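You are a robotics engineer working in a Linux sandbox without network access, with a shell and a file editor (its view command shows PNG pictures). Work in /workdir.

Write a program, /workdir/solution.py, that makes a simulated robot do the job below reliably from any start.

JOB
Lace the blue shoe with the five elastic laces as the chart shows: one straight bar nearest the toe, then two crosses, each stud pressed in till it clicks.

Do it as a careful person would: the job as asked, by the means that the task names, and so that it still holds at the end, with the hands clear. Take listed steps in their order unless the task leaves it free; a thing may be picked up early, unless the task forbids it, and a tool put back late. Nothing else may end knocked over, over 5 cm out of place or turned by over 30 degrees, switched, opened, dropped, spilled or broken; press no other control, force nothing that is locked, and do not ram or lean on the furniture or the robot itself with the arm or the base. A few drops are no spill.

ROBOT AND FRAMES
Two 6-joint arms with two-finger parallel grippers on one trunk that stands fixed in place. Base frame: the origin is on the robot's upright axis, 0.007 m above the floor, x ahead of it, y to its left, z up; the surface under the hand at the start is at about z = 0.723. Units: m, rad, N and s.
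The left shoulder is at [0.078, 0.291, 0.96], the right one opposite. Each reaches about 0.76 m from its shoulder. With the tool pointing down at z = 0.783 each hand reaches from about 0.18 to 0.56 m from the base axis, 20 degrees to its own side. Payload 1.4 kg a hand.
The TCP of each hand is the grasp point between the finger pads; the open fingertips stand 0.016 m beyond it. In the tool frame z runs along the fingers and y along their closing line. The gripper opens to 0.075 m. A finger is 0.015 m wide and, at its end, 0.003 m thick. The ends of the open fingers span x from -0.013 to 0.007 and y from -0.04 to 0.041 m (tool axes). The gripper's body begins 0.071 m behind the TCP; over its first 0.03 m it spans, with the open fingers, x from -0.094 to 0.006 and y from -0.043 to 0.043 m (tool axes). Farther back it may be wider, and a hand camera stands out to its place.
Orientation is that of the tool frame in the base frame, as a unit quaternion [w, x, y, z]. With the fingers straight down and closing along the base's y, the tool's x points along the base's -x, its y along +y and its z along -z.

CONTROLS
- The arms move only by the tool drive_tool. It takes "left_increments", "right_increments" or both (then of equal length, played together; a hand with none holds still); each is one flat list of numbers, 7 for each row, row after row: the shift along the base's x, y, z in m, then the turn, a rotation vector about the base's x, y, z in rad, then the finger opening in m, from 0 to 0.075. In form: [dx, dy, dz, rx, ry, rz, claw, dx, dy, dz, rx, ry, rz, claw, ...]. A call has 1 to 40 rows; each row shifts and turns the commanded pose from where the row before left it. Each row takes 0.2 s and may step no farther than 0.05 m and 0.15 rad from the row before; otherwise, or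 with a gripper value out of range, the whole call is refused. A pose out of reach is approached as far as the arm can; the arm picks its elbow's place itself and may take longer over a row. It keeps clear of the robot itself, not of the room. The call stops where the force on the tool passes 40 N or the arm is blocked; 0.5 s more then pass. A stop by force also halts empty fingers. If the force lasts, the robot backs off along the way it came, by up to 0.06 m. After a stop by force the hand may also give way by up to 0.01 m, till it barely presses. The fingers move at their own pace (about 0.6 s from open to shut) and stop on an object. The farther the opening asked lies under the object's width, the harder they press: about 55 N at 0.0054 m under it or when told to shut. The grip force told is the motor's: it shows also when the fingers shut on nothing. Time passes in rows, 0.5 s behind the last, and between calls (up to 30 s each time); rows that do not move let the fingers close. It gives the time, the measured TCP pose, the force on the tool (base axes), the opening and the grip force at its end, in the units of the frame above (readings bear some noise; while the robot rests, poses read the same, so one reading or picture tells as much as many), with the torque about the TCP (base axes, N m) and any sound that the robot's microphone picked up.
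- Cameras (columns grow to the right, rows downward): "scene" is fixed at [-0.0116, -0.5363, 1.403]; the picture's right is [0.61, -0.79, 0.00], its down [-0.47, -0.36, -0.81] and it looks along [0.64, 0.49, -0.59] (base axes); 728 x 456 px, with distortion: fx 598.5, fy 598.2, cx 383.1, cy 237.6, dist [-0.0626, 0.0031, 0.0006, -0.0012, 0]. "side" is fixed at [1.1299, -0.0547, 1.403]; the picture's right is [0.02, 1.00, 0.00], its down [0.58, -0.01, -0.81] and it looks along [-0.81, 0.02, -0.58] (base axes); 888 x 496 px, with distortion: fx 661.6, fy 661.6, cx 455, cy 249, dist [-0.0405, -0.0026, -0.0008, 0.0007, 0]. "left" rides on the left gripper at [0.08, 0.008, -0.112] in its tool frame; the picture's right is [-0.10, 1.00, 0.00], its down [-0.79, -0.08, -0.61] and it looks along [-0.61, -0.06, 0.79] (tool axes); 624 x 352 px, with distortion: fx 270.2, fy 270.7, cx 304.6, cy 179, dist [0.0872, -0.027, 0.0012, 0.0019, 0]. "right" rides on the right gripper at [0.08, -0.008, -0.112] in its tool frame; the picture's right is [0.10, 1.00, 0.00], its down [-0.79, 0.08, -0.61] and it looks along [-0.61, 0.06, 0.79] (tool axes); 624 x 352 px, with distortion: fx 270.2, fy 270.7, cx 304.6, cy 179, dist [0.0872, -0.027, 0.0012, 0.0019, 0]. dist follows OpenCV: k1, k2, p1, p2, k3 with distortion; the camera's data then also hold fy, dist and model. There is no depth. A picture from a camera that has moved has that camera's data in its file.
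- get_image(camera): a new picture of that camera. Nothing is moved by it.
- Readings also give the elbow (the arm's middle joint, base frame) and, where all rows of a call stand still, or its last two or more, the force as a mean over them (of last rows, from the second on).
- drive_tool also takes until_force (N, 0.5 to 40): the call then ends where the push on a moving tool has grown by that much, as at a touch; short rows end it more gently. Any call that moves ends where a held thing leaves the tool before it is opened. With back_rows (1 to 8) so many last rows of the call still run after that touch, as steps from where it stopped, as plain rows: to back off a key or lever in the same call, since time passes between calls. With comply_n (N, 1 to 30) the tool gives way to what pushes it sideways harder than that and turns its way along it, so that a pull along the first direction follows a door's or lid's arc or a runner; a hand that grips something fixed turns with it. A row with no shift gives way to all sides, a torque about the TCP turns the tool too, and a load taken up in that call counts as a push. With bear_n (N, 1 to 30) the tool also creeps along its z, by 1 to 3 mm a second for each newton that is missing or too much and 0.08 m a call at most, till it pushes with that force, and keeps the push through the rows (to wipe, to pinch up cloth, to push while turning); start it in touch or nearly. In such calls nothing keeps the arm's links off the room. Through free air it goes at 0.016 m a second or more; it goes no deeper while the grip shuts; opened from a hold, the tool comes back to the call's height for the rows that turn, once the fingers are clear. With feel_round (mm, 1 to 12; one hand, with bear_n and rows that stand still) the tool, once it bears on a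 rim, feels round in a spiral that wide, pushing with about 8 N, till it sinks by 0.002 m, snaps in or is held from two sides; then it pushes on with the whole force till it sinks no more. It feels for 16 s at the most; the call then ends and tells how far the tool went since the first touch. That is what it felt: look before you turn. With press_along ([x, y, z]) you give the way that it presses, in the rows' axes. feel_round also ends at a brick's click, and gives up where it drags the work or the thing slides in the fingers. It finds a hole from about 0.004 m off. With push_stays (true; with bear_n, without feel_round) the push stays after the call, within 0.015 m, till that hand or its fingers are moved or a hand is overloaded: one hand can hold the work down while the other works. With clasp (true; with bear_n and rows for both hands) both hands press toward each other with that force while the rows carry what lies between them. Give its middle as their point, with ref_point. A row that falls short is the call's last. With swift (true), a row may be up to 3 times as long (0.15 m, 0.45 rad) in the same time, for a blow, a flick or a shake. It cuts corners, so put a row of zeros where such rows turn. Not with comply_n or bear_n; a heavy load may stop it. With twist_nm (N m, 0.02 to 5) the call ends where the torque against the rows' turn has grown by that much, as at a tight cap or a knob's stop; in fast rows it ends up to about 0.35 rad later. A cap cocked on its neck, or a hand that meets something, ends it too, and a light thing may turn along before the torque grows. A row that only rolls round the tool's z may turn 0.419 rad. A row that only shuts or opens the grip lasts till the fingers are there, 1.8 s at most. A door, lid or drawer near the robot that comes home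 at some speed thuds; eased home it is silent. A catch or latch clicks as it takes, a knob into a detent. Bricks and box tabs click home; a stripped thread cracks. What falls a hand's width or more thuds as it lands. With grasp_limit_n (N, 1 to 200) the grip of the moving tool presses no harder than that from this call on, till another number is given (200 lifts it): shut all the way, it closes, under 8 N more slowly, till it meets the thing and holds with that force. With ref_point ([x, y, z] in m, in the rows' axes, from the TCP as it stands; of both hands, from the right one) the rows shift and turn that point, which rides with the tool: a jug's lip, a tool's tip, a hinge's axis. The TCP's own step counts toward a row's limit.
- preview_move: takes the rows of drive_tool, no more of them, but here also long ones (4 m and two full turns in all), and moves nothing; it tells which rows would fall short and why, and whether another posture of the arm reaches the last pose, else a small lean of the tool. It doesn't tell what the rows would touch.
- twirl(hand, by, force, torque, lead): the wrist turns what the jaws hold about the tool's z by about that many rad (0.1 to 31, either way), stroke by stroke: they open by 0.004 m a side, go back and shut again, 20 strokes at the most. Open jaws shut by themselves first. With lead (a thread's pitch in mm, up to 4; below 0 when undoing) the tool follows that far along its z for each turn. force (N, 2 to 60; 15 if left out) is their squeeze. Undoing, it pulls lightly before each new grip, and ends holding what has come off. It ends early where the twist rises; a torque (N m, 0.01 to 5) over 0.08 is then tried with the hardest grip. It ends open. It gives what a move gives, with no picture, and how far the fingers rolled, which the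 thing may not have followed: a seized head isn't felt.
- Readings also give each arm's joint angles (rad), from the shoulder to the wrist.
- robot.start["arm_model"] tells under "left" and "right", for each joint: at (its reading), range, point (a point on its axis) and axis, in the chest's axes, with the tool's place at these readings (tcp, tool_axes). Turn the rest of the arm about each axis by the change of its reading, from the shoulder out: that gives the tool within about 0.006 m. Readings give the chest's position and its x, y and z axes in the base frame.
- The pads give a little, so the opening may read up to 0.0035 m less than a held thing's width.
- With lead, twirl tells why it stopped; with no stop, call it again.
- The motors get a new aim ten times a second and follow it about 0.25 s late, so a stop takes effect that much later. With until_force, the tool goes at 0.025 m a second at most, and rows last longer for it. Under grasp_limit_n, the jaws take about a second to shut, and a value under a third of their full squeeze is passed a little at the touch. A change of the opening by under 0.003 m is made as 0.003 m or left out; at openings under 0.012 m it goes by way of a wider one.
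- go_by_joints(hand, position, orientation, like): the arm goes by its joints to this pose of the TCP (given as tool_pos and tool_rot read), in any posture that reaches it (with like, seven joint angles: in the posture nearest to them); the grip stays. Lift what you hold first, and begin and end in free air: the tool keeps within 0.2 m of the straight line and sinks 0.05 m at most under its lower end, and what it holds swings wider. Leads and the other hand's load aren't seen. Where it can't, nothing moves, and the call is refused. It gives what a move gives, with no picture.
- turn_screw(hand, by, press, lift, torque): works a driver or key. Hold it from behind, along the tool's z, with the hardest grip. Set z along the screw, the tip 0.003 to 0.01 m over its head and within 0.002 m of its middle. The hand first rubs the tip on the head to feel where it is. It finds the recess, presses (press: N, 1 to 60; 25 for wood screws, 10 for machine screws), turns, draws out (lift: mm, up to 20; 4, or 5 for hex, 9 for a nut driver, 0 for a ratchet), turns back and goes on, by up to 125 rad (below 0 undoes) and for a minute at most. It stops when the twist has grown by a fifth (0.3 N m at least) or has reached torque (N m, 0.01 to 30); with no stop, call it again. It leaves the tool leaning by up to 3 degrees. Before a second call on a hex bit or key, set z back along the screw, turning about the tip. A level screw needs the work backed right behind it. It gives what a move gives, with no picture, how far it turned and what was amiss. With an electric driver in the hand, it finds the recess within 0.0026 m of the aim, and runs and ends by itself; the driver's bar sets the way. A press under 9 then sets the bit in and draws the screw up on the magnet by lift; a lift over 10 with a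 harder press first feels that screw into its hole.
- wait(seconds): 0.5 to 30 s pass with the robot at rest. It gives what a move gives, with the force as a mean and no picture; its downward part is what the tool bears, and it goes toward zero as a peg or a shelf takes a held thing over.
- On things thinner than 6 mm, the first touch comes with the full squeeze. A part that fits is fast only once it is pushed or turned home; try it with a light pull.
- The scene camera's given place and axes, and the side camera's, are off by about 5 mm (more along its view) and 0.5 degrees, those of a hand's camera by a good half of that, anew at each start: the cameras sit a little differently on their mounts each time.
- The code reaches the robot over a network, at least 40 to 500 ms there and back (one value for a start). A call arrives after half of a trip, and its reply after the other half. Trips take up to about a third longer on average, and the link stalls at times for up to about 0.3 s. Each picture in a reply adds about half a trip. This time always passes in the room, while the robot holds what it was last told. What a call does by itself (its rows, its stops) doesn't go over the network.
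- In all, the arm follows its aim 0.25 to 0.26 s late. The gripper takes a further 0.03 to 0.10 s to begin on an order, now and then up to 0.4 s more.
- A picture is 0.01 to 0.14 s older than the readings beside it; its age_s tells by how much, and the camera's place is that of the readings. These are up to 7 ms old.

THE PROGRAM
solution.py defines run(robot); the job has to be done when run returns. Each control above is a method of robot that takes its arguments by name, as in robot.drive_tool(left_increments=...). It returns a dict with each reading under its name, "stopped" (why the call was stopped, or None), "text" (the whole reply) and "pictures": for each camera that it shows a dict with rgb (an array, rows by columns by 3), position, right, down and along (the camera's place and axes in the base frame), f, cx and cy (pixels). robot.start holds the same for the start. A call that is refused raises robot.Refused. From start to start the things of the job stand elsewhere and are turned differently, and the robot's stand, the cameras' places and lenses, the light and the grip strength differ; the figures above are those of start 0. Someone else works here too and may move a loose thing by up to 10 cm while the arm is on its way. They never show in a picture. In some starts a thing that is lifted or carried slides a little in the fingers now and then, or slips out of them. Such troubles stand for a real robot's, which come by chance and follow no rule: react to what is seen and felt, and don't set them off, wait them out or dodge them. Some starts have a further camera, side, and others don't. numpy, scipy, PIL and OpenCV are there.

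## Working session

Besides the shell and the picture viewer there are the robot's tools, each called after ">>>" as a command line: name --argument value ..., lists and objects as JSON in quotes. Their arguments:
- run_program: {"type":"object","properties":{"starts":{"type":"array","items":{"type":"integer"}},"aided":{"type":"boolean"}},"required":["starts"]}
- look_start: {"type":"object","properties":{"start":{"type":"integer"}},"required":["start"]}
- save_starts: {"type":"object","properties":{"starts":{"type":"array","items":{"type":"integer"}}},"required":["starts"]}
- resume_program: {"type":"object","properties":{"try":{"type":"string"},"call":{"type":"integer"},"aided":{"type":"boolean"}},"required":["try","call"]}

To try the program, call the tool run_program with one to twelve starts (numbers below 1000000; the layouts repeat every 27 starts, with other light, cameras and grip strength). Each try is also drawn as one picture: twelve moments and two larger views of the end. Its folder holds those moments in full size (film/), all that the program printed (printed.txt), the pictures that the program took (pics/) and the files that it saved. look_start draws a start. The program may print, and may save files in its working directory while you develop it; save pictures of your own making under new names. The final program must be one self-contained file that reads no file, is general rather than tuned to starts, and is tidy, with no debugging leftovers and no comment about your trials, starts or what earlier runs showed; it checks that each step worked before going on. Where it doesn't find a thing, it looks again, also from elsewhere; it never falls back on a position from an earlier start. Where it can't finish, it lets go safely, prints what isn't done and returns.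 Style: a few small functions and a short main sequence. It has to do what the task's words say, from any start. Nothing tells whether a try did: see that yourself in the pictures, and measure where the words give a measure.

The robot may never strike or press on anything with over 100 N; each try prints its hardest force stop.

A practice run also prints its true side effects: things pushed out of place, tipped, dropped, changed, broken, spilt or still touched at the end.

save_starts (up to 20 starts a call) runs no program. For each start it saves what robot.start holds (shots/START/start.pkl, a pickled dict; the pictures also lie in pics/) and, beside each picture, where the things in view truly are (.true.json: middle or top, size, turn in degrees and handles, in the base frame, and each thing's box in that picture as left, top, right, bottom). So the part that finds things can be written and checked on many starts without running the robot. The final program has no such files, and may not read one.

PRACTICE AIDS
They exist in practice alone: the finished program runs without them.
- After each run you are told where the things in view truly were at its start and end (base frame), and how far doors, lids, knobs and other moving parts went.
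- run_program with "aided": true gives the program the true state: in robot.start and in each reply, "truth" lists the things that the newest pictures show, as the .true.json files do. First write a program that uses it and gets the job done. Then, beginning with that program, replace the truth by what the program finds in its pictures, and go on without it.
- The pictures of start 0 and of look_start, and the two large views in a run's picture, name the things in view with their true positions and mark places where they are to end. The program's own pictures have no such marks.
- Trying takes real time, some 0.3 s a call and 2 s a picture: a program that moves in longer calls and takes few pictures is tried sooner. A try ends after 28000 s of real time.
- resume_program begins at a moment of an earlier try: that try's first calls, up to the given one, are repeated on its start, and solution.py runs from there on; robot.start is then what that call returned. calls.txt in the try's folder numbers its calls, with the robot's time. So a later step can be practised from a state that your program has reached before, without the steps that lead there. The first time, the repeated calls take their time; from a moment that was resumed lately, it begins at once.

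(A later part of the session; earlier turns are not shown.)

```bash
cd /workdir && sed -n 1,520p solution.py
```

```text
"""Lace the blue shoe with five elastic laces: a bar at the toe, then two crosses.

One hand lifts a lace out of the holder, the right hand takes the stud that dangles
and presses it into its eyelet, then picks the other stud off the shoe and presses
that in too. Every step is aimed and checked with the hand cameras.
"""
import copy
from contextlib import suppress

import cv2
import numpy as np
from scipy.ndimage import map_coordinates
from scipy.optimize import least_squares
from scipy.spatial import cKDTree
from scipy.spatial.transform import Rotation

MM = 1e-3
DEG = np.pi / 180
AHEAD, LEFT, UP = np.eye(3)


class Trouble(Exception):
    """A step did not work out."""


class Blocked(Trouble):
    """A hand has met something on its way."""


# ---------------------------------------------------------------- geometry

def norm(v):
    return np.linalg.norm(v, axis=-1)


def dot(a, b):
    return (a * b).sum(-1)


def unit(v):
    v = np.asarray(v, float)
    return v / np.maximum(norm(v), 1e-12)[..., None]


def turn(rotvec):
    rotvec = np.asarray(rotvec, float)
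    return Rotation.from_rotvec(rotvec.reshape(-1, 3)).as_matrix().reshape(rotvec.shape + (3,))


def rotvec(R):
    return Rotation.from_matrix(R.reshape(-1, 3, 3)).as_rotvec().reshape(R.shape[:-1])


def axes(z, x):
    """Rotation with this z axis and its x axis as near to x as can be."""
    z, x = np.broadcast_arrays(unit(z), np.asarray(x, float))
    x = unit(x - z * dot(x, z)[..., None])
    return np.stack([x, np.cross(z, x), z], -1)


def grid(*ranges):
    return np.stack(np.meshgrid(*ranges, indexing="ij"), -1).reshape(-1, len(ranges))


def circle(radius, count):
    angle = np.arange(count) * 2 * np.pi / count
    return radius * np.stack([np.cos(angle), np.sin(angle), 0 * angle], -1)


def sphere(count):
    z, angle = np.linspace(-1, 1, count + 2)[1:-1], 2.39996 * np.arange(count)
    return np.c_[np.sqrt(1 - z * z) * np.cos(angle), np.sqrt(1 - z * z) * np.sin(angle), z]


class Pose:
    """A rigid transform, or an array of them."""

    def __init__(self, p=(0, 0, 0), R=np.eye(3)):
        p = np.asarray(p, float)
        shape = np.broadcast_shapes(p.shape[:-1], R.shape[:-2])
        self.p = np.array(np.broadcast_to(p, shape + (3,)))
        self.R = np.array(np.broadcast_to(R, shape + (3, 3)))
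        self.x, self.y, self.z = np.moveaxis(self.R, -1, 0)

    def __matmul__(self, other):
        return Pose(self.p + (self.R @ other.p[..., None])[..., 0], self.R @ other.R)

    def __call__(self, points):
        return points @ np.swapaxes(self.R, -1, -2) + (self.p[..., None, :] if np.ndim(points) > 1 else self.p)

    def __getitem__(self, index):
        return Pose(self.p[index], self.R[index])

    def __add__(self, shift):
        return Pose(self.p + shift, self.R)

    def inverse(self):
        back = np.swapaxes(self.R, -1, -2)
        return Pose(-(back @ self.p[..., None])[..., 0], back)

    def nudged(self, change):
        return Pose(self.p + change[..., :3], turn(change[..., 3:]) @ self.R)


def meeting(points, ways):
    """The place nearest to lines through these points along these unit ways."""
    across = np.eye(3) - ways[:, :, None] * ways[:, None]
    return np.linalg.solve(across.sum(0), (across @ points[..., None]).sum(0))[:, 0]


def slid(thing, change):
    """A level thing shifted and turned by (x, y, z, yaw)."""
    return Pose(thing.p + change[..., :3], turn(UP * change[..., 3:]) @ thing.R)


def fit(residuals, spread, guess=None, rounds=25):
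    """Robust least squares for parameters expected within `spread` of zero."""
    spread = np.asarray(spread, float)
    start = np.zeros(len(spread)) if guess is None else guess / spread
    found = least_squares(lambda x: np.r_[np.ravel(residuals(x * spread)), x], start,
                          loss="soft_l1", max_nfev=rounds, ftol=1e-5)
    return found.x * spread


def anneal(score, tries, spread, rounds=15, keep=60):
    """The parameters with the best score, and that score, bred from `tries` by ever smaller random steps."""
    dice = np.random.default_rng(0)
    for size in np.geomspace(1, 0.03, rounds):
        scores = np.concatenate([score(part) for part in np.array_split(tries, len(tries) // 4000 + 1)])
        best = tries[np.argsort(-scores)[:keep]]
        tries = np.vstack([best, *(best + size * dice.normal(0, spread, (12, *best.shape)))])
    return best[0], scores.max()


# ---------------------------------------------------------------- arms

SHOULDER_OUT, UPPER_ARM, FOREARM, FOREARM_BEND, WRIST = 0.02, 0.264, 0.25224, 0.2402, 0.074
TCP_FROM_WRIST = np.array([0.044, 0, 0.1663])
DECK_CORNER = np.array([0.145, 0.45, 0.9])
JOINTS = [0, 1, 3, 4, 5, 6]
STIFFNESS = np.array([80, 80, 80, 12, 12, 11])
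FRICTION_LAG = np.array([[7, 22, 14, 12, 19, 14], [-7, -29, -18, -14, -16, -14]]) * 1e-3
GEAR_PLAY = np.array([3.1, 1.5, 0.6, 1, 1.8, 1.2]) * 1e-3


def sag(q):
    """How far the arm's weight bends each joint beyond its reading."""
    _, lift, elbow, wrist, swing, _ = np.moveaxis(q, -1, 0)
    pitch = lift + elbow + wrist
    fore = 5.2 * np.sin(lift + elbow - FOREARM_BEND) + 1.7 * np.sin(pitch)
    return 1e-3 * np.stack([0 * lift, 9 * np.sin(lift) + fore, fore, 10 * np.sin(pitch),
                            -6.5 * np.cos(pitch) * np.cos(swing), 0 * lift], -1)


class Arm:
    """Kinematics and motion of one arm. Joint friction is met by commanding each joint a little ahead."""

    def __init__(self, robot, side):
        self.robot, self.side = robot, side
        self.sign = 1 if side == "right" else -1
        self.base = np.array([0.06, -0.3 * self.sign, 0.96])
        self.low, self.high = np.array(robot.start["arm_model"][side]["range"])[JOINTS].T
        self.set_errors(np.zeros(14))
        self.lag = FRICTION_LAG.copy()
        self.mount = self.held = None
        self.claw, self.clicked = 0.075, False
        self.command = np.array(robot.start[side + "_joint angles"])[JOINTS]
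        self.read(robot.start)

    def forward(self, q):
        q = np.moveaxis(q, -1, 0)[..., None]
        out = AHEAD * np.cos(q[0]) + LEFT * np.sin(self.sign * q[0])

        def link(angle):
            return out * np.sin(angle) + UP * np.cos(angle)

        pitch = q[1] + q[2] + q[3]
        wrist = (self.base + SHOULDER_OUT * out + UPPER_ARM * link(q[1])
                 + FOREARM * link(q[1] + q[2] - FOREARM_BEND) + WRIST * link(pitch))
        z = link(pitch) * np.sin(q[4]) + self.sign * np.cross(UP, out) * np.cos(q[4])
        x = link(pitch + np.pi / 2)
        R = axes(z, x * np.cos(q[5]) + self.sign * np.cross(z, x) * np.sin(q[5]))
        return Pose(wrist + R @ TCP_FROM_WRIST, R)

    def solve(self, pose):
        """Joint readings for a true pose, and the angle to spare before a limit (below 0: out of reach)."""
        pose = self.stand.inverse() @ pose @ self.hand.inverse()
        wrist = pose.p - pose.R @ TCP_FROM_WRIST - self.base
        out = unit(wrist * [1, 1, 0])
        pitch = np.arctan2(dot(pose.z, out), pose.z[..., 2]) % (2 * np.pi)
        x = out * np.cos(pitch)[..., None] - UP * np.sin(pitch)[..., None]
        roll = self.sign * np.arctan2(dot(np.cross(x, pose.x), pose.z), dot(x, pose.x))
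        swing = np.arccos(np.clip(self.sign * dot(pose.z, np.cross(UP, out)), -1, 1))
        far = dot(wrist, out) - SHOULDER_OUT - WRIST * np.sin(pitch)
        high = wrist[..., 2] - WRIST * np.cos(pitch)
        stretch = (far ** 2 + high ** 2 - UPPER_ARM ** 2 - FOREARM ** 2) / (2 * UPPER_ARM * FOREARM)
        bend = np.arccos(np.clip(stretch, -1, 0.955))
        lift = np.arctan2(far, high) - np.arctan2(FOREARM * np.sin(bend), UPPER_ARM + FOREARM * np.cos(bend))
        elbow = bend + FOREARM_BEND
        q = np.stack([self.sign * np.arctan2(out[..., 1], out[..., 0]), lift, elbow,
                      pitch - lift - elbow, swing, roll], -1)
        q -= self.offset + sag(q - self.offset)
        shoulder = self.base + SHOULDER_OUT * out
        true_span = norm(self.stand(shoulder + far[..., None] * out + high[..., None] * UP) - shoulder)
        return q, np.minimum.reduce([np.minimum(q - self.low, self.high - q).min(-1), np.sin(swing) - 0.35,
                                     3 * (0.957 - stretch), 22 * (0.508 - true_span)])

    def reaching(self, path, places):
        """Joint readings near those of a path, and clear of their limits, that have the fingertips at these places."""
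        low, high = self.low + 0.04, self.high - 0.04
        low[2], low[4], high[4] = 0.6, 0.46, np.pi - 0.46
        for _ in range(8):
            tips = self.true_pose(path)(FINGERTIP)[:, None]
            slopes = (self.true_pose(path[:, None] + 1e-5 * np.eye(6))(FINGERTIP) - tips) / 1e-5
            path = np.clip(path + ((places[:, None] - tips) @ np.linalg.pinv(slopes))[:, 0], low, high)
        return path

    def jacobian(self, q):
        here, moved = self.forward(q), self.forward(q + 1e-5 * np.eye(6))
        return np.c_[moved.p - here.p, rotvec(moved.R @ here.R.T)].T / 1e-5

    def true_pose(self, q):
        return self.stand @ self.forward(q + self.offset + sag(q)) @ self.hand

    def set_errors(self, errors):
        """Take on the joints' offsets (6), the hand's own (6) and the lean of the arm's base (2)."""
        self.offset = errors[:6]
        self.hand = Pose(MM * np.array([-0.8, 0, -0.7])).nudged(errors[6:12])
        self.stand = Pose(R=turn([errors[12], errors[13] - 0.017, 0]))
        middle = np.array([0, 0.5, 1.7, 1.1, np.pi / 2, 0])
        self.stand += self.forward(middle).p - self.true_pose(middle).p

    @property
    def pose(self):
        return self.true_pose(self.q)

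    @property
    def holding(self):
        return self.held is not None and 7.5 * MM < self.width < 12 * MM

    def read(self, reply):
        q = np.array(reply[self.side + "_joint angles"])[JOINTS]
        J = self.jacobian(q)[:3]
        rest = reply[self.side + "_tool_pos"] - self.forward(q).p
        q += J.T @ np.linalg.solve(J @ J.T + 0.03 * np.eye(3), rest)
        self.q = q - np.clip(3 * (self.command - q), -GEAR_PLAY, GEAR_PLAY)
        self.width = reply[self.side + "_grip_width"]
        self.listen(reply)

    def listen(self, reply):
        self.clicked |= "snap" in reply["text"] or "click" in reply["text"]
        return reply

    def increments(self, path):
        poses = self.forward(np.array(path))
        return np.c_[np.diff(poses.p, axis=0), rotvec(poses.R[1:] @ poses.inverse().R[:-1])]

    def drive(self, commands, claws=()):
        """Send joint commands, one a row, as the tool increments that they amount to."""
        path = [self.command]
        for q in np.clip(commands, self.low + 0.02, self.high - 0.02):
            eighths = self.increments(np.linspace(path[-1], q, 9))
            parts = int(8 * (norm(eighths.reshape(8, 2, 3)) / (0.045, 0.135)).max()) + 1
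            path += list(np.linspace(path[-1], q, parts + 1)[1:])
        rows = np.c_[self.increments(path), np.full(len(path) - 1, self.claw)]
        rows[:len(claws), 6] = claws
        for first in range(0, len(rows), 40):
            reply = self.robot.drive_tool(**{self.side + "_increments": rows[first:first + 40].ravel().tolist()})
            self.command = path[min(first + 40, len(rows))]
            self.read(reply)
            if reply["stopped"] or "out of reach" in reply["text"]:
                self.command = self.q
                self.anchor()
                raise Trouble(f"the {self.side} arm was stopped")

    def anchor(self):
        """Make the commanded pose known again, as the robot may have changed it."""
        q, here = self.q, self.forward(self.q)
        with suppress(self.robot.Refused):
            reply = self.robot.go_by_joints(
                hand=self.side, position=here.p.tolist(), like=np.insert(q, 2, 0).tolist(),
                orientation=np.roll(Rotation.from_matrix(here.R).as_quat(), 1).tolist())
            self.command = q
            self.read(reply)

    def resting(self):
        """The command that holds the joints where they are, well short of making them slip."""
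        return self.q + np.clip(self.command - self.q, *(0.5 * self.lag[::-1]))

    def follow(self, path, free=True):
        """Move through joint readings; in free air, learn how far each joint trails its command."""
        last, way, commands = self.q, np.zeros(6), [self.resting()]
        for q in path:
            moving = abs(q - last) > 0.001
            way, last = np.where(moving, np.sign(q - last), way), np.where(moving, q, last)
            commands.append(np.where(moving, q + np.where(way > 0, *self.lag), commands[-1]))
        before, (*commands, end) = self.q, commands
        easing = [end + (commands[-1] - end) * left for left in (0.4, 0.18, 0.07, 0, 0)]
        self.drive(commands[1:] + easing)
        trail = self.command - self.q
        for k, sense in enumerate((1, -1)):
            trust = np.where(sense * (self.q - before) > 0.002, 0.4, 0.8 * (sense * (trail - self.lag[k]) > 0))
            ratio = np.clip(trail / FRICTION_LAG[k], 0.2, 2.0)
            self.lag[k] += free * trust * (way == sense) * (ratio * FRICTION_LAG[k] - self.lag[k])

    def move(self, goal, step, free=True):
        """Go to a pose with the fingertips in a straight line, easing in."""
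        here = self.pose
        shift, spin = goal(FINGERTIP) - here(FINGERTIP), rotvec(goal.R @ here.R.T)
        count = int(1.25 * max(norm(shift) / step, norm(spin) / min(20 * step, 0.125))) + 1
        t = np.interp(np.arange(1, count + 1) / count, [0, 0.6, 0.8, 1], [0, 0.74, 0.93, 1])[:, None]
        path, spare = self.solve(pointing(here(FINGERTIP) + shift * t, turn(spin * t) @ here.R))
        if spare[-1] < 0:
            raise Trouble(f"the {self.side} hand cannot reach there")
        self.follow(path, free)

    def settle(self, goal, within):
        """Creep to a pose till the readings agree with it."""
        lag = self.lag.copy()
        for allowed in np.geomspace(within, 3 * MM, 8):
            self.move(goal, 0.008)
            if norm(self.pose.p - goal.p) < allowed:
                return
        self.lag = lag
        raise Blocked(f"something is in the way of the {self.side} hand")

    def grip(self):
        """Bring the fingers up to a stud little by little, then shut them."""
        claws, self.claw = np.linspace(self.claw, 2 * HEAD_RADIUS, 3), 0
        self.drive([self.resting()] * 6, claws)

    def release(self, opening):
        """Open the fingers, which may make the robot shift the commanded pose."""
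        self.claw, self.held = opening, None
        self.read(self.robot.drive_tool(**{self.side + "_increments": [0] * 6 + [opening]}))
        self.anchor()

    def look(self):
        view = View(self.listen(self.robot.get_image(camera=self.side))["pictures"][self.side])
        if self.mount is None:
            self.mount = self.forward(self.q).inverse() @ view.pose
        view.pose, view.q, view.tool, view.width = self.pose @ self.mount, self.q, self.pose, self.width
        return view


# ---------------------------------------------------------------- pictures

class View:
    """A picture with its camera's pose and lens."""

    def __init__(self, picture):
        self.rgb = np.asarray(picture["rgb"], np.float32)
        self.pose = Pose(picture["position"], axes(picture["along"], picture["right"]))
        self.focal = np.array([picture["f"], picture.get("fy", picture["f"])])
        self.centre = np.array([picture["cx"], picture["cy"]])
        self.dist = np.array(picture.get("dist", np.zeros(5)), float)

    def at(self, pose):
        view = copy.copy(self)
        view.pose = pose
        return view

    def project(self, points):
        local = (points - self.pose.p) @ self.pose.R
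        x, y = np.moveaxis(local[..., :2] / np.maximum(local[..., 2:], 1e-3), -1, 0)
        k1, k2, p1, p2, k3 = self.dist
        r = np.minimum(x * x + y * y, 3)
        gain = 1 + r * (k1 + r * (k2 + r * k3))
        return self.centre + self.focal * np.stack([x * gain + 2 * p1 * x * y + p2 * (r + 2 * x * x),
                                                    y * gain + 2 * p2 * x * y + p1 * (r + 2 * y * y)], -1)

    def rays(self, pixels):
        flat = ((np.asarray(pixels, float) - self.centre) / self.focal).reshape(-1, 1, 2)
        flat = cv2.undistortPoints(flat, np.eye(3), self.dist)[:, 0]
        return unit(np.c_[flat, np.ones(len(flat))] @ self.pose.R.T)

    def pixel_size(self, points):
        return (points - self.pose.p) @ self.pose.z / self.focal[0]


def realign(view, thing, marks, found, spread):
    """A level thing slid so that its marks come to the pixels where they were found."""
    pixels = np.reshape(list(found.values()), (-1, 2))
    return slid(thing, fit(lambda x: view.project(slid(thing, x)(marks[list(found)])) - pixels, spread))


def sample(image, pixels, order=1):
    return map_coordinates(image, [pixels[..., 1], pixels[..., 0]], order=order)


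def blur(image, sigma):
    return cv2.GaussianBlur(np.asarray(image, np.float32), (0, 0), sigma)


def edges(image, pixels, normals, span):
    """Where the image rises most steeply along each normal, and how steeply (0 where there is no edge)."""
    steps = np.arange(-span, span + 0.01, 0.05)
    slope = np.gradient(sample(image, pixels[:, None] + steps[:, None] * normals[:, None], 3), 0.05, axis=1)
    best = slope.argmax(1)
    return pixels + steps[best, None] * normals, slope.max(1) * (abs(steps[best]) < span - 0.12)


# ---------------------------------------------------------------- the hand

# Straight edges of a finger's outline: x, distance from its pad, z (tool frame).
FINGER_EDGES = MM * np.array([[(-36, 1.24, -20), (-8.39, -0.26, 11)], [(-2.5, 0.14, 16), (6.5, 0.11, 16)],
                              [(6.5, 0.11, 16), (6.5, 2.2, 16)], [(6.89, 3.05, 14), (6.87, 6.29, -4)],
                              [(7.15, 8.4, -14), (7.1, 14.33, -28)]])
FINGER_SAMPLES = (24, 8, 3, 16, 12)
FINGERTIP = np.array([1, 0, 15]) * MM
SIGHT = unit([-0.53, 0, 0.85])


def pointing(place, R):
    """The tool pose that has the fingertips at this place."""
    return Pose(place - R @ FINGERTIP, R)


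def finger_outline(view, width, side):
    """Pixels on the outline of one finger, with their outward normals; the view is in the tool frame."""
    def pixels(slide):
        points = np.vstack([a + (b - a) * (np.arange(1, n + 1)[:, None] / (n + 1) + slide)
                            for (a, b), n in zip(FINGER_EDGES, FINGER_SAMPLES)])
        return view.project((points + LEFT * width / 2) * [1, side, 1])

    along = pixels(0.01) - pixels(0)
    return pixels(0), unit(along[:, ::-1] * [side, -side])


def calibrate_camera(arm, view):
    """Find where the hand's camera truly sits, from the outline of the open fingers against the green table."""
    image = blur(view.rgb @ [0, 1, -0.85], 0.9)

    def outlines(change):
        return [finger_outline(view.at(arm.mount.nudged(change)), arm.width, side) for side in (-1, 1)]

    def pixels(change):
        return np.vstack([p for p, _ in outlines(change)])

    shifts, rough = grid(range(-18, 19), range(-18, 19))[:, None], []
    for p, n in outlines(np.zeros(6)):
        contrast = sample(image, p + shifts + 1.5 * n) - sample(image, p + shifts - 1.5 * n)
        rough.append(p + shifts[np.minimum(contrast, 20).mean(1).argmax()])
    spread = [5 * MM] * 3 + [0.003] * 3
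    change = fit(lambda c: (pixels(c) - np.vstack(rough)) / 3, spread)
    for span in (3, 1.5):
        normals = np.vstack([n for _, n in outlines(change)])
        seen, slope = edges(image, pixels(change), normals, span)
        change = fit(lambda c: dot(pixels(c) - seen, normals)[slope > 1] / 0.3, spread, change)
    agree = np.mean((abs(dot(pixels(change) - seen, normals)) < 0.7) & (slope > 1))
    if agree > 0.8:
        arm.mount = arm.mount.nudged(change)
    return agree > 0.8


def finger_back(z):
    return np.interp(z, [-0.07, -0.055, -0.02, 0.016], [-0.095, -0.085, -0.036, -0.004])


def finger_thickness(z):
    return np.interp(z, [-0.07, -0.012, 0.016], [0.03, 0.0077, 0.0027])


def hand_points(opening):
    """Points on the fingers, the gripper's body, its camera and the wrist (tool frame)."""
    points = []
    for z in np.array([16, 12, 7, 1, -7, -17, -30, -45, -58]) * MM:
        for x in np.linspace(finger_back(z), 0.007, 5):
            points += [(x, side * (opening / 2 + t), z) for side in (-1, 1) for t in (0, finger_thickness(z))]
    return np.vstack([points, grid([-0.094, -0.044, 0.006], [-0.048, 0, 0.048], [-0.071, -0.1]),
                      grid([0.07, 0.11], [-0.024, 0.024], [-0.098, -0.138]),
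                      grid([-0.1, -0.005], [-0.04, 0.04], [-0.15, -0.2])])


def finger_distance(points, opening):
    """Distance of points (tool frame) from the nearer finger."""
    x, y, z = np.moveaxis(points, -1, 0)
    inward = abs(y) - opening / 2
    return np.maximum.reduce([x - 0.007, 0.75 * (finger_back(z) - x), z - 0.016, -0.07 - z,
                              -inward, inward - finger_thickness(z)])


# ---------------------------------------------------------------- the studs and the shoe

# Stud frame: origin in the middle of the head, z along the peg, x along the cord.
HEAD_RADIUS, HEAD_HALF, BEVEL = 6 * MM, 5.3 * MM, 0.8 * MM
PEG_RADIUS, PEG_TIP = 1.9 * MM, np.array([0, 0, 11]) * MM
CORD_RADIUS, CORD_LEVEL, LACE_LENGTH = 1.7 * MM, 2.5 * MM, 62 * MM
HEAD_POINTS = np.vstack([circle(HEAD_RADIUS, 12) + UP * z for z in (-HEAD_HALF, 0, HEAD_HALF)])
STUD_POINTS = np.r_[HEAD_POINTS, [PEG_TIP]]

# Shoe frame: origin at the root of the tongue, x toward the heel, z up. Eyelets 0 to 4 run
# from the toe to the heel on the side of -y, and 5 to 9 face them.
EYELET_PLACES = MM * np.array([(8.77, 21.75, 12.45), (24.21, 21.60, 20.68), (39.48, 21.23, 29.20),
                               (54.80, 20.31, 37.47), (71.70, 21.65, 39.99)])
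EYELET_NORMALS = np.array([(-0.43, 0.12, 0.89), (-0.48, 0.20, 0.85), (-0.48, 0.30, 0.83),
                           (-0.37, 0.50, 0.79), (-0.26, 0.70, 0.66)])
EYELET_PLACES, EYELET_NORMALS = (np.r_[half * [1, -1, 1], half] for half in (EYELET_PLACES, EYELET_NORMALS))

# The chart: a bar 5-0, a cross 7-1 and 6-2, a cross 9-3 and 8-4.
LACING = [5, 0, 7, 1, 6, 2, 9, 3, 8, 4]
PARTNERS = [5, 7, 6, 9, 8, 0, 2, 1, 4, 3]
EYELETS = Pose(EYELET_PLACES, axes(-EYELET_NORMALS, EYELET_PLACES[PARTNERS] - EYELET_PLACES))
SEATED_STUDS = EYELETS @ Pose(-UP * HEAD_HALF)
RING_RADIUS = 4.4 * MM
INSTEP = np.array([42, 0, 27]) * MM
THROAT = 22 * MM
SOLE_BELOW_SHOE, TABLE_BELOW_SHOE = 58 * MM, 79 * MM

# The upper: at each x, its distance from a line 25 mm under the origin, every 10 degrees from the top down.
UPPER_X = MM * np.array([-78, -62, -40, -20, 0, 10, 25, 40, 55, 70, 85, 100, 130, 175, 200])
UPPER_RADIUS = MM * np.array([
    [1, 1, 1, 1, 2, 2, 3, 4, 5, 8],
    [20, 20, 20, 21, 22, 24, 25, 27, 29, 30],
    [28, 29, 30, 31, 32, 35, 37, 38, 39, 40],
    [32, 33, 34, 35, 37, 40, 42, 44, 44, 44],
    [36, 36, 38, 39, 41, 44, 46, 47, 47, 46],
    [40, 41, 42, 44, 45, 46, 47, 47, 47, 46],
    [49, 49, 50, 51, 51, 50, 48, 47, 47, 46],
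    [57, 58, 58, 57, 55, 51, 48, 46, 45, 44],
```

```bash
cd /workdir && sed -n 520,1080p solution.py
```

```text
    [57, 58, 58, 57, 55, 51, 48, 46, 45, 44],
    [67, 67, 65, 60, 56, 51, 48, 45, 42, 41],
    [75, 74, 68, 61, 55, 51, 47, 44, 42, 40],
    [85, 85, 73, 62, 54, 49, 46, 43, 40, 39],
    [83, 85, 79, 64, 53, 47, 44, 41, 38, 37],
    [79, 81, 80, 70, 53, 47, 42, 38, 36, 34],
    [95, 95, 85, 66, 53, 47, 41, 37, 34, 32],
    [1, 1, 1, 1, 2, 2, 3, 4, 5, 8]])
UPPER_STEEPNESS = np.sqrt(1 + np.gradient(UPPER_RADIUS, UPPER_X, axis=0).clip(-1, 1) ** 2
                          + np.gradient(np.log(UPPER_RADIUS), 10 * DEG, axis=1).clip(-2, 0.5) ** 2)

# Boxes round the board, the sole and the stops beside it: middle x, half length, half width, top.
UNDER_SHOE = MM * np.array([(60, 180, 85, -58), (60, 160, 48, -38), (12, 26, 72, -38), (133, 27, 62, -38)])


def shoe_distance(points, throat):
    """Distance of points (shoe frame) from the shoe, with a throat this wide, and from the board that holds it."""
    x, y, z = np.moveaxis(points, -1, 0)
    where = [np.interp(x, UPPER_X, range(len(UPPER_X))), np.arctan2(abs(y), z + 0.025) / (10 * DEG)]
    radius, steepness = (map_coordinates(table, where, order=1, mode="nearest")
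                         for table in (UPPER_RADIUS, UPPER_STEEPNESS))
    beyond = x - x.clip(UPPER_X[0], UPPER_X[-1])
    upper = (np.sqrt(y ** 2 + (z + 0.025) ** 2 + beyond ** 2) - radius) / steepness
    board = np.minimum.reduce([np.maximum(np.maximum(abs(x - middle) - long, abs(y) - wide), z - top)
                               for middle, long, wide, top in UNDER_SHOE])
    over_tongue = np.maximum(0.88 * (z - 0.53 * x), z - 0.039)
    flare = np.interp(x, [0.066, 0.09], [1, 2])
    in_throat = np.minimum.reduce([flare * throat / 2 - abs(y), over_tongue, x - 0.004, 0.15 - x])
    return np.minimum(np.maximum(upper, in_throat), board)


def facing(view, shoe, eyelets, least):
    placed = shoe @ EYELETS
    return [e for e in eyelets if unit(placed.p[e] - view.pose.p) @ placed.z[e] > least]


def ring_candidates(view, shoe, eyelets, span):
    """Bright rings within `span` pixels of where each eyelet is expected: (number, column, row)."""
    pad = span + 40
    image = np.pad(blur(np.log(view.rgb[..., :2].min(-1) + 15), 0.5), pad, mode="edge")
    found = []
    for e in facing(view, shoe, eyelets, 0.35):
        eyelet = shoe @ EYELETS[e]
        middle = view.project(eyelet.p)
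        if (middle < 0).any() or (middle > view.rgb.shape[1::-1]).any():
            continue
        ring, cloth = (np.array([image[v - span:v + span + 1, u - span:u + span + 1]
                                 for u, v in view.project(eyelet(circle(r, 12))).round().astype(int) + pad])
                       for r in (3.5 * MM, 5.8 * MM))
        score = blur(np.sort(np.minimum(ring - cloth, 0.7), axis=0)[:10].mean(0), 0.8)
        peaks = np.argwhere((score == cv2.dilate(score, np.ones((7, 7)))) & (score > 0.22))
        found += [(e, *(middle + peak[::-1] - span)) for peak in peaks]
    return found


def ring_centre(view, eyelet, pixel):
    """The centre of a ring to a fraction of a pixel, or None where its rim is not clear."""
    rim = view.project(eyelet(circle(RING_RADIUS, 24))) - view.project(eyelet.p)
    normals = unit((np.roll(rim, -1, 0) - np.roll(rim, 1, 0))[:, ::-1] * [1, -1])
    normals *= np.sign(dot(normals, rim))[:, None]
    left, top = np.maximum(pixel.astype(int) - 20, 0)
    patch = view.rgb[top:top + 41, left:left + 41]
    if min(patch.shape[:2]) < 10:
        return None
    pixel = pixel - (left, top)
    for span in (2, 1.3):
        seen, slope = edges(-patch[..., 0], pixel + rim, normals, span)
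        outside = pixel + rim + 2 * normals
        clear = (slope > 6) & (sample(patch[..., 2], outside) > 1.2 * sample(patch[..., 0], outside))
        if clear.sum() < 16:
            return None
        A, b = np.c_[normals, np.ones(24)][clear], dot(seen - pixel - rim, normals)[clear]
        change = np.linalg.lstsq(A, b, rcond=None)[0]
        pixel = pixel + change[:2]
    return pixel + (left, top) if np.std(A @ change - b) < 0.45 else None


def agreeing(marks, expected, span):
    """Of marks (number, column, row), those that are off their expected pixels in the same way: {number: pixel}."""
    if not marks:
        return {}
    number, pixel = np.array(marks)[:, 0].astype(int), np.array(marks)[:, 1:]
    shift = pixel - expected[number]
    apart = norm(shift[:, None] - shift) / (2.5 + span / 6)
    best = (np.exp(-apart ** 2).sum(1) - 0.5 * norm(shift) / span).argmax()
    return {int(number[k]): pixel[k] for k in np.argsort(-apart[best]) if apart[best, k] < 1.3}


def find_eyelets(view, shoe, eyelets, span):
    """The eyelets that show near their expected places: {number: pixel}."""
    rough = agreeing(ring_candidates(view, shoe, eyelets, span), view.project(shoe(EYELETS.p)), span)
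    found = {e: ring_centre(view, shoe @ EYELETS[e], pixel) for e, pixel in rough.items()}
    return {e: pixel for e, pixel in found.items() if pixel is not None}


# ---------------------------------------------------------------- studs in pictures

ZOOM = 3


class Patch:
    """A part of a picture as two maps: the distance to anything orange, and to an edge of it."""

    def __init__(self, view, point, reach):
        self.view, self.size = view, view.pixel_size(point)
        half = int(reach / self.size) + 1
        self.corner = view.project(point).round() - half
        rgb = cv2.getRectSubPix(view.rgb, (2 * half + 1,) * 2, tuple(self.corner + half))
        rgb = blur(cv2.resize(rgb, None, fx=ZOOM, fy=ZOOM, interpolation=cv2.INTER_CUBIC), 1.6)
        in_glare = self.distances(rgb.min(-1) > 215) < 4 * self.size
        self.to_orange = self.distances(warm(rgb)) - 2 * self.size * in_glare
        lines = cv2.Canny(rgb.clip(0, 255).astype(np.uint8), 10, 20, L2gradient=True) > 0
        self.to_edge = blur(self.distances(lines & (self.to_orange < self.size)), 0.7)

    def distances(self, mask):
        return cv2.distanceTransform((~mask).astype(np.uint8), cv2.DIST_L2, 5).clip(0, 999) * self.size / ZOOM

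    def lookup(self, points):
        pixels = (self.view.project(points) - self.corner + 0.5) * ZOOM - 0.5
        pixels = pixels.clip(0, len(self.to_edge) - 1)
        return sample(self.to_edge, pixels), sample(self.to_orange, pixels, 0)


def stud_outline(stud, eye):
    """Points on the edges of studs as seen from `eye`, and the weight of each as evidence."""
    sight = unit(stud.p - eye)
    along = dot(sight, stud.z)[..., None]
    across, facing_eye = np.sqrt(1 - along ** 2), Pose(stud.p, axes(stud.z, -np.sign(along) * sight))
    arc = (circle(HEAD_RADIUS - BEVEL, 18) + UP * (HEAD_HALF - BEVEL))[np.arange(-4, 5)]
    sides = grid([0], [BEVEL - HEAD_RADIUS, HEAD_RADIUS - BEVEL], [-3 * MM, 0, 3 * MM])
    head = facing_eye(np.r_[arc, -arc, sides])
    rims = np.r_[arc * [1, 1, -1], arc * [-1, 1, 1]] * 1.11

    def aside(points):
        offset = points - stud.p[..., None, :]
        return offset - sight[..., None, :] * dot(offset, sight[..., None, :])[..., None]

    peg = np.r_[grid([0], [-PEG_RADIUS, PEG_RADIUS], [7 * MM, 8.7 * MM]), [PEG_TIP] * 2]
    cord = stud(grid(MM * np.array([8, 10, 12]), [0], [CORD_LEVEL]))
    flank = CORD_RADIUS * unit(np.cross(stud.x, sight))[..., None, :]
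    cord_shows = 0.7 * np.clip(norm(aside(cord)) / MM - 7, 0, 1)
    peg_shows = np.clip(((peg[:, 2] - HEAD_HALF) * across - HEAD_RADIUS * abs(along)) / MM - 0.5, 0, 1)
    apart = np.minimum(3 * across, 1)
    inner = 0.5 * apart * np.minimum(3 * abs(along), 1) * np.ones(9)
    weights = [np.ones(18) + 0 * along, apart * np.ones(6), inner * (along > 0), inner * (along < 0),
               peg_shows, cord_shows, cord_shows]
    points = [head + BEVEL * unit(aside(head)), facing_eye(np.r_[rims, peg]), cord + flank, cord - flank]
    return np.concatenate(points, -2), np.concatenate(weights, -1)


def stud_score(stud, patches, shows=lambda points: 1, strict=1.5):
    """How well studs in these poses match the pictures; about 1 for a stud in plain view."""
    total = 0
    for patch in patches:
        points, weights = stud_outline(stud, patch.view.pose.p)
        to_edge, to_orange = patch.lookup(points)
        match = 1.2 / (1 + (to_edge / (0.6 * MM)) ** 2) - 0.2 - np.clip(to_orange / MM - 0.5, 0, strict)
        total = total + dot(match, weights * shows(points)) / 26
    return total / len(patches)


def fit_stud(views, guess, shift, spin, **options):
    """The stud's pose within about `shift` and `spin` (along its own axes) of the guess, and its score."""
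    patches = [Patch(view, guess.p, 0.02 + 2 * np.max(shift)) for view in views]
    spread = np.r_[shift * np.ones(3), spin * np.ones(3)]

    def placed(x):
        return guess @ Pose().nudged(x * spread)

    def score(x):
        return stud_score(placed(x), patches, **options) - 0.01 * dot(x, x)

    x, _ = anneal(score, np.random.default_rng(0).normal(size=(4000, 6)), 0.4)
    return placed(x), stud_score(placed(x), patches, **options)


def refind(view, stud, least=0.2, reach=5 * MM):
    """The stud shifted across the line of sight to where the picture shows it."""
    steps = np.linspace(-reach, reach, 41)
    tries = stud + grid(steps, steps, [0]) @ axes(stud.p - view.pose.p, view.pose.x).T
    scores = stud_score(tries, [Patch(view, stud.p, 0.025)], strict=0.3)
    best = np.argmax(scores - (norm(tries.p - stud.p) / 0.012) ** 2)
    if scores[best] < least:
        raise Trouble("the stud is not where it was")
    return tries[best]


def spots(views, places, known=(), least=0.25, apart=0.012):
    """Up to four places where the pictures agree on a stud's head other than the known ones, the clearest first."""
    total = 0
    for view in views:
        r, g, b = np.moveaxis(blur(view.rgb, 1), -1, 0)
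        image, hidden = np.clip(np.minimum(r - g, 2 * (g - b)) / (r + 30), 0, 1), np.zeros(r.shape)
        for head in known:
            cv2.fillConvexPoly(hidden, cv2.convexHull(view.project(head).round().astype(np.int32)), 1)
        pixels, size = view.project(places)[:, None], view.pixel_size(places)[:, None, None]
        inner, outer = (pixels + circle(radius, 12)[:, :2] / size for radius in (4.8 * MM, 8.5 * MM))
        filled = np.sort(sample(image, inner, 0), 1)[:, :4].mean(1)
        around = np.sort(sample(image * (1 - hidden), outer, 0), 1)[:, 3:9].mean(1)
        total += np.sqrt(np.maximum(filled - around, 0)) * (1 - 0.6 * sample(hidden, inner, 0).mean(1)) / len(views)
    found = []
    while total.max() > least and len(found) < 4:
        found.append(places[total.argmax()])
        total[norm(places - found[-1]) < apart] = 0
    return found


def fit_any_way(views, near, likely):
    """The pose of a stud that lies any way round near a place, and its score; `likely` hints at its peg's way."""
    patches = [Patch(view, near, 0.025) for view in views]
    tips = np.repeat(sphere(300), 8, 0)
    tries = Pose(near, axes(tips, np.random.default_rng(0).normal(size=tips.shape)))
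    scores, found = stud_score(tries, patches), []
    for _ in range(8):
        guess = tries[scores.argmax()]
        scores[tips @ guess.z > 0.75] = -np.inf
        found.append(fit_stud(views, guess, 1.5 * MM, [0.35, 0.35, 1.5]))
    return max(found, key=lambda pair: pair[1] + 0.04 * pair[0].z @ likely)


def find_stud(views, near, likely):
    """The same, done a second time with each camera shifted a little so that the pictures agree."""
    stud, _ = fit_any_way(views, near, likely)
    views = [view.at(view.pose + (stud.p - refind(view, stud, -np.inf, 1.8 * MM).p)) for view in views]
    return fit_any_way(views, stud.p, likely)


# ---------------------------------------------------------------- finding the shoe and the holder

# Holder frame: origin amid the studs' heads, x along the laces. Lace k has the studs k and k + 5.
HOLDER_STUDS = Pose(grid([-0.031, 0.031], 0.042 * np.arange(-2, 3), [0]),
                    axes(-UP, np.repeat([AHEAD, -AHEAD], 5, 0)))
TABLE_BELOW_HOLDER = 20 * MM
TABLE = Pose([0.52, 0, 0.73])  # about the middle of what the arms reach of it


def blue(rgb):
    r, g, b = np.moveaxis(rgb, -1, 0)
    return (b > 1.15 * r) & (b > 1.05 * g)


def grey(rgb):
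    r, g, b = np.moveaxis(rgb, -1, 0)
    return (rgb.max(-1) < 135) & (g < 1.1 * np.maximum(r, b)) & (np.ptp(rgb, axis=-1) < 0.4 * g)


def warm(rgb):
    r, g, b = np.moveaxis(rgb, -1, 0)
    return (r > 1.15 * g + 3) & (r > 1.5 * b + 4)


def orange(rgb):
    r, g, b = np.moveaxis(rgb, -1, 0)
    return warm(rgb) & (g > 1.3 * b)


def shoe_looks():
    """Points of the shoe and its board with a colour test for each: two sets that must pass, and sets that must not."""
    angle = np.arange(10) * 10 * DEG
    half = np.stack(np.broadcast_arrays(UPPER_X[:, None], UPPER_RADIUS * np.sin(angle),
                                        UPPER_RADIUS * np.cos(angle) - 0.025), -1)[1:-1, 1::3].reshape(-1, 3)
    along = np.linspace(-0.09, 0.21, 9)
    return [(np.r_[half, half * [1, -1, 1]], blue, 1), (grid(along, [-0.072, 0.072], [-0.058]), warm, 1),
            (grid(along, [-0.125, 0.125], [-0.079]), blue, -1), (grid(along, [-0.125, 0.125], [-0.079]), warm, -1)]


def holder_looks(laces):
    """The same for the holder with these laces in it."""
    across = HOLDER_STUDS.p[laces, 1]
    between = grid([-0.04, 0, 0.03], 0.042 * np.array([-2.4, -1.5, -0.5, 0.5, 1.5, 2.4]), [-0.006])
    return [(grid([-0.034, -0.028, 0.028, 0.034], np.r_[across - 0.003, across + 0.003], [0]), orange, 1),
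            (between, grey, 0.7), (between, warm, -0.5), (grid([-0.08], [-0.08, 0, 0.08], [-0.02]), grey, -0.2),
            (grid([-0.03, 0.03], [-0.135, 0.135], [-0.02]), grey, -0.3)]


def find_thing(views, looks, near, spans=(0.28, 0.6, 1), leeway=0.06):
    """The level pose that best gives a thing its looks in the pictures, and how well the best of them fits.

    It is sought within `spans` (x, y, yaw) of a pose, and within about `leeway` of its height.
    """
    maps = [[blur(test(view.rgb), 1.2) for _, test, _ in looks] for view in views]

    def matches(x):
        shares = np.array([[weight * sample(image, view.project(slid(near, x)(points)), 0).mean(-1)
                            for image, (points, _, weight) in zip(images, looks)] for view, images in zip(views, maps)])
        return np.maximum(2 * np.sqrt(shares[:, 0] * shares[:, 1]) + shares[:, 2:].sum(1), 0)

    xs, ys, yaws = (np.arange(-span, 1.01 * span, step) for span, step in zip(spans, (0.008, 0.008, 0.125)))
    x, _ = anneal(lambda x: (matches(x) ** 2).sum(0) - (x[:, 2] / leeway) ** 2, grid(xs, ys, [0], yaws),
                  [0.006, 0.006, leeway / 15, 0.06])
    return slid(near, x), matches(x).max()


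def find_heads(view, holder, studs, span):
    """The holder's studs that show near their expected places: {number: pixel}."""
    thickness = cv2.distanceTransform(warm(blur(view.rgb, 0.6)).astype(np.uint8), cv2.DIST_L2, 5) - 0.8
    thickness *= thickness > 0.7 * cv2.dilate(thickness, np.ones((15, 15)))
    places, found = holder(HOLDER_STUDS.p), []
    for k in studs:
        cores = thickness * view.pixel_size(places[k]) > 4.3 * MM
        centres = cv2.connectedComponentsWithStats(cores.astype(np.uint8))[3][1:]
        found += [(k, *centre) for centre in centres if norm(centre - view.project(places[k])) < span]
    return agreeing(found, view.project(places), span)


# ---------------------------------------------------------------- planning moves

OPENING = 20 * MM


class Job:
    """What is known of the work."""

    def __init__(self, robot):
        self.robot = robot
        self.left, self.right = Arm(robot, "left"), Arm(robot, "right")
        self.shoe = self.holder = None
        self.stock = list(range(5))  # the laces in the holder
        self.seated = []  # the eyelets with a stud in them
        self.astray = None  # where a lace between holder and shoe was last known to be
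        self.laid = False  # whether that lace has been laid across the shoe
        self.regrips = 0  # how often the present stud has been given up for a new grip
        self.stuck = False  # whether its peg has been set into the eyelet; drawing it out would lift the shoe
        self.missed = []  # how the hand was turned where it failed to take it

    @property
    def to_do(self):
        return [e for e in LACING if e not in self.seated]

    @property
    def hole(self):
        return self.shoe @ EYELETS[self.to_do[0]]

    @property
    def anchor(self):
        """Where the present lace's other stud belongs."""
        return self.shoe(SEATED_STUDS.p[PARTNERS[self.to_do[0]]])

    @property
    def tethered(self):
        """Whether the present lace has one stud in the shoe already."""
        return PARTNERS[self.to_do[0]] in self.seated

    def other(self, arm):
        return self.left if arm is self.right else self.right

    def ground(self, points, throat=THROAT):
        """Distance of points from the table, the shoe, the holder and the robot's own deck."""
        x, y, z = np.moveaxis(self.holder.inverse()(points), -1, 0)
        holder = np.maximum.reduce([abs(x) - 0.055, abs(y) - 0.11, z + 0.006])
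        shoe, deck = shoe_distance(self.shoe.inverse()(points), throat), (abs(points) - DECK_CORNER).max(-1)
        return np.minimum.reduce([z + TABLE_BELOW_HOLDER, shoe, holder, deck])

    def studs(self):
        """The poses of the studs in the shoe and in the holder."""
        seated = self.shoe @ SEATED_STUDS[self.seated]
        stock = self.holder @ HOLDER_STUDS[self.stock + [k + 5 for k in self.stock]]
        return Pose(np.r_[seated.p, stock.p], np.r_[seated.R, stock.R])

    def from_studs(self, points):
        """Distance of points from the heads of those studs."""
        local = self.studs().inverse()(points.reshape(-1, 3))
        apart = np.maximum(norm(local[..., :2]) - HEAD_RADIUS, abs(local[..., 2]) - HEAD_HALF)
        return apart.min(0, initial=1).reshape(points.shape[:-1])

    def clearance(self, points):
        return np.minimum(self.ground(points), self.from_studs(points))

    def in_hole(self, stud):
        """Whether a stud stands so squarely in the next eyelet that it may be stuck there."""
        stud = self.hole.inverse() @ stud
        return stud.z[2] > 0.88 and norm(stud(0.8 * PEG_TIP)[:2]) < 3.5 * MM and stud(PEG_TIP)[2] > -2 * MM

    def tugs(self, studs):
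        """Whether the present lace would pull at the shoe with its free stud in any of these poses."""
        return self.tethered and norm(studs.p - self.anchor).max() > LACE_LENGTH + 3 * MM

    def in_sight(self, view, place):
        return self.clearance(place + np.outer(np.arange(0.008, 0.06, 0.002), unit(view.pose.p - place))).min() > -MM


def strain(job, arm, tools, opening, sunk=0, other=None):
    """How awkward tool poses are: near 0 when well in reach and clear of everything, over 1 when not.

    `sunk` is how far the ground is known to lie under its model here, `other` where the other hand will be.
    """
    spare = arm.solve(tools)[1]
    tools, shape = tools[spare > 0], hand_points(opening)
    points, from_tips = tools(shape), norm(shape - FINGERTIP)
    other_hand = cKDTree((other or job.other(arm).pose)(hand_points(job.other(arm).width)))
    heads = tools.inverse()(job.studs()(HEAD_POINTS).reshape(-1, 3))
    gaps = [(job.ground(points) + sunk - 0.06 * from_tips).min(-1),
            np.c_[finger_distance(heads, opening), job.from_studs(points[:, shape[:, 2] > 0.01])].min(-1),
            (other_hand.query(points, distance_upper_bound=0.1)[0] - 0.02 - 0.15 * from_tips).min(-1) / 6]
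    cost = np.full(len(spare), np.inf)
    cost[spare > 0] = np.exp(-np.array(gaps) / (1.2 * MM)).sum(0)
    return cost + np.exp(-abs(spare) / 0.1) + 4 * np.exp(-abs(spare) / 0.025)


def best_of(costs, what):
    if np.min(costs) > 6:
        raise Trouble(f"there is no room {what}")
    return np.argmin(costs)


def travel(job, arm, goal, step=0.035, sunk=0):
    """Take the fingertips to the goal, straight or in as low an arc as keeps the hand clear."""
    q, spare = arm.solve(goal)
    if spare < 0:
        raise Trouble(f"the {arm.side} hand cannot reach there")
    start, shift = arm.pose(FINGERTIP), goal(FINGERTIP) - arm.pose(FINGERTIP)
    paths, costs = [], []
    for arc in (0, 0.006, 0.015, 0.03, 0.06, 0.1):
        count = int(1.5 * max((norm(shift) + arc) / step, norm(q - arm.q) / 0.16)) + 2
        t = np.sin(np.linspace(0, np.pi / 2, count + 1)[1:, None]) ** 2
        path = arm.reaching(arm.q + (q - arm.q) * t, start + shift * t + UP * arc * np.sin(np.pi * t) ** 0.7)
        paths.append(np.vstack([path[:-1], q]))
        tools = arm.true_pose(paths[-1][:-1])
        costs.append(strain(job, arm, tools, max(arm.width, arm.claw), sunk).max() + 8 * arc)
        if arm.held is not None:
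            studs = tools @ arm.held
            costs[-1] += 0.2 * (job.clearance(studs(STUD_POINTS)).min() + sunk < MM) + 150 * arc * job.tugs(studs)
    arm.follow(paths[best_of(np.array(costs) / 3, f"for the {arm.side} hand to get there")])


def peek(job, arm, target, way, gap, roll=0):
    """A picture of a target `gap` beyond the fingertips, looking as nearly along `way` as the arm can.

    The camera keeps to the side of the arm's base, turned by `roll`.
    """
    side = turn(UP * roll) @ unit((arm.base - target) * [1, 1, 0]) - UP
    ways = sphere(1500)
    ways = np.repeat(ways[np.argsort(-ways @ way)[:250]], 5, 0)
    rolls = np.tile([-1, -0.5, 0, 0.5, 1], 250)
    R = axes(ways, side) @ turn(UP * rolls[:, None]) @ axes(SIGHT, AHEAD).T
    tools = pointing(target - gap * ways, R)
    level = job.ground(target[None], -1)
    rise = np.min([(job.ground(target - far * ways, -1) - level) / far for far in (0.02, 0.06)], 0)
    cost = 10 * (1 - ways @ unit(way)) + 0.2 * rolls ** 2 + 10 * np.maximum(0.3 - rise, 0)
    travel(job, arm, tools[best_of(cost + strain(job, arm, tools, arm.claw, -8 * MM), "to look")])
    return arm.look()


def all_grasps():
    """Ways to hold a stud, as its pose in the tool frame; the fingertips keep off its cord and its underside."""
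    spin, tilt, shallow, ahead = grid(np.arange(0, 360, 15) * DEG, np.r_[-120:95:5, 100:240:20] * DEG, [0, 1], [0, 1]).T
    R, slant = turn(-LEFT * tilt[:, None]) @ turn(UP * spin[:, None]), abs(np.sin(tilt))
    over_cord = abs(np.sin(spin)) > 0.55
    depth = np.where(over_cord, 0.3 - 1.5 * slant ** 2, 2 - 3.2 * slant) - shallow * (1.3 + 2 * slant)
    shift = np.outer(1 - 3 * slant ** 4, UP) + np.outer(2.5 * ahead, AHEAD) - depth[:, None] * R[..., 2]
    return Pose(FINGERTIP + MM * shift, R)


GRASPS = all_grasps()
PLAIN_GRASP = Pose(FINGERTIP, axes(UP, -LEFT))
# A dangling stud is met from a little below, so that the upper finger does not push its cord away.
FROM_BELOW = Pose(MM * np.array([-2, 0, -1]), turn(-0.1 * LEFT))
SQUARE = np.r_[[np.zeros(3)], circle(6 * DEG, 4)]
ASKEW = np.vstack([circle(lean * DEG, 16) for lean in (20, 32, 45, 58)])


def flimsiness(grasp):
    """How much of a stud's head the fingers leave uncovered: 0 for a full grip, about 1 for a shallow one."""
    out = (grasp.p - FINGERTIP) / MM
    return np.maximum(dot(out, grasp.z) - 0.7, 0) / 1.5 + np.maximum(out[..., 0] - 1, 0) / 1.5


def best_seat(job, grasp, leans):
    """The handiest of these leans for a held stud with its peg in the next eyelet: its cost and the stud's pose.

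    The last lace sets out a little toward the toe, which keeps its free stud from rolling off the collar.
    """
    spins, toeward = np.repeat(np.arange(-60, 61, 15) * DEG, len(leans)), 18 * DEG * (len(job.to_do) == 2)
    leans = np.tile(leans, (9, 1))
    tips = Pose(UP * MM * (5.7 - 7 * norm(leans))[:, None], turn(leans) @ turn(np.outer(spins + toeward, UP)))
    studs = job.hole @ tips @ Pose(-PEG_TIP)
    costs = (strain(job, job.right, studs @ grasp.inverse(), 15 * MM, 2 * MM) + spins ** 2
             + 0.8 * norm(leans) + np.maximum(norm(leans) - 0.56, 0) * np.interp(studs.z @ UP, [-0.6, -0.2], [2, 8])
             + np.exp(-job.from_studs(studs(HEAD_POINTS)).min(1) / MM - 1))
    return costs.min(), studs[costs.argmin()]


def plan_seat(job, grasp):
    """How to bring a held stud into the next eyelet: the cost, its pose, and whether it can be pressed home so.

    If not, it is only stood askew in the eyelet, to be gripped anew.
    """
    cost, stud = best_seat(job, grasp, SQUARE)
    cost += grasp.z[0] ** 2 + 8 * (1 - grasp.z[2]) ** 2 + 0.15 * flimsiness(grasp)
    bother = 0.8 + 0.4 * (job.regrips % 5)
    if job.laid and cost > bother:
        detour, askew = best_seat(job, grasp, ASKEW)
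        if bother + detour < cost:
            return bother + detour, askew, False
    return cost, stud, True


def meeting_places(job):
    """Poses in which a stud may dangle for the right hand to take it, the handiest first."""
    return Pose([0.51, 0.24, job.holder.p[2] + 0.19], axes(grid([0.15, 0.7, 1.6], [1], [0.1]), UP))


def plan_meeting(job, held, grasp):
    """How to hold a lace out for the right hand's grasp: the cost, the dangling stud's pose and the left hand's."""
    dangling = meeting_places(job)
    bends = np.vstack([circle(bend, 24) for bend in (0.1, 0.6, 1.1, 1.5)])
    lifts = UP * (LACE_LENGTH - 0.004 * norm(bends)[:, None] ** 2) - 0.01 * np.cross(UP, bends)
    tools = Pose(dangling.p[:, None] + lifts, turn(bends) @ axes(dangling.z * [1, 1, 0], -UP)[:, None]) @ held.inverse()
    costs = np.array([strain(job, job.left, tools[k], 0.03, other=taking) + 0.5 * (1 + tools.z[k] @ taking.z)
                      + strain(job, job.right, taking + np.outer([0, -0.05], taking.z), OPENING, other=Pose()).sum()
                      + 0.5 * abs(bends @ dangling.z[k]) + 0.8 * (k > 0)
                      for k, taking in enumerate(dangling @ (grasp @ FROM_BELOW).inverse())])
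    k, bend = np.unravel_index(costs.argmin(), costs.shape)
    return costs.min(), dangling[k], tools[k, bend]


def plan_lay(job, grasp):
    """Where to lower a lace that hangs from this grasp, beyond the far row of eyelets: the cost and the tool's pose."""
    x, y, _ = EYELETS.p[job.to_do[0]]
    across, heelward = -np.sign(y) * job.shoe.y, min(0.022, 0.074 - x)
    place = job.hole(-0.019 * UP) + 0.052 * across + 0.03 * UP + heelward * (job.shoe.x + 0.5 * UP)
    leans, spins = grid(np.linspace(0.2, 1, 5), np.linspace(-1.2, 1.2, 7)).T[..., None]
    cords = turn(UP * spins) @ (across + (0.3 + 22 * heelward) * job.shoe.x)
    tools = Pose(place, axes(leans * job.shoe.x - UP, cords)) @ grasp.inverse()
    costs = sum(strain(job, job.right, tools + high * UP, 10 * MM) for high in (0, 0.05))
    costs += np.ravel(leans / 2 + abs(spins))
    return costs.min(), tools[costs.argmin()]


def onward_cost(job, arm, grasp):
    """How awkward it is to go on with a stud in this grasp; at worst it has to be put down again."""
    if arm is job.left:
        return min(plan_meeting(job, grasp, PLAIN_GRASP)[0] / 2, 4)
    if not job.laid:
        return min(plan_seat(job, grasp)[0] + plan_lay(job, grasp)[0] / 2, 4)
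    return min(plan_seat(job, grasp)[0], 5.5 - 1.5 * grasp.z[2])


def plan_reach(job, arm, stud, tool, sunk=0):
    """How best to bring the open fingers round a stud: the cost, the tool's last pose, and the way back from there."""
    swing, lean, aside = grid(np.arange(-60, 61, 20) * DEG, [-0.2, 0, 0.2], [-2 * MM, 0, 2 * MM]).T
    ends, ways = tool + np.outer(aside, tool.y), unit(np.c_[np.sin(swing), lean, -np.cos(swing)]) @ tool.R.T
    costs = []
    for far in (0, 4, 8, 13, 20, 35):
        tools = ends + far * MM * ways
        room = finger_distance(tools.inverse()(stud(HEAD_POINTS)), arm.claw).min(-1)
        costs.append(strain(job, arm, tools, arm.claw, sunk) + np.exp(-room / (1.2 * MM)))
    costs = np.max(costs, 0) + 0.02 * swing ** 2 + 0.1 * abs(lean)
    return costs.min(), ends[costs.argmin()], ways[costs.argmin()]


def choose_grasp(job, arm, costs, further=lambda k: 0):
    """The grasp that is best for both taking a stud and going on with it; `further` costs are slow to work out."""
    totals = np.full(len(costs), np.inf)
    costs = costs + 0.25 * flimsiness(GRASPS)
    for k in np.argsort(costs):
        if costs[k] < min(totals.min(), 11):
            totals[k] = costs[k] + onward_cost(job, arm, GRASPS[k])
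            if totals[k] == totals.min():
                totals[k] += max(further(k), 0)
    return GRASPS[best_of(0.4 * totals, "to take hold of the stud")]
```

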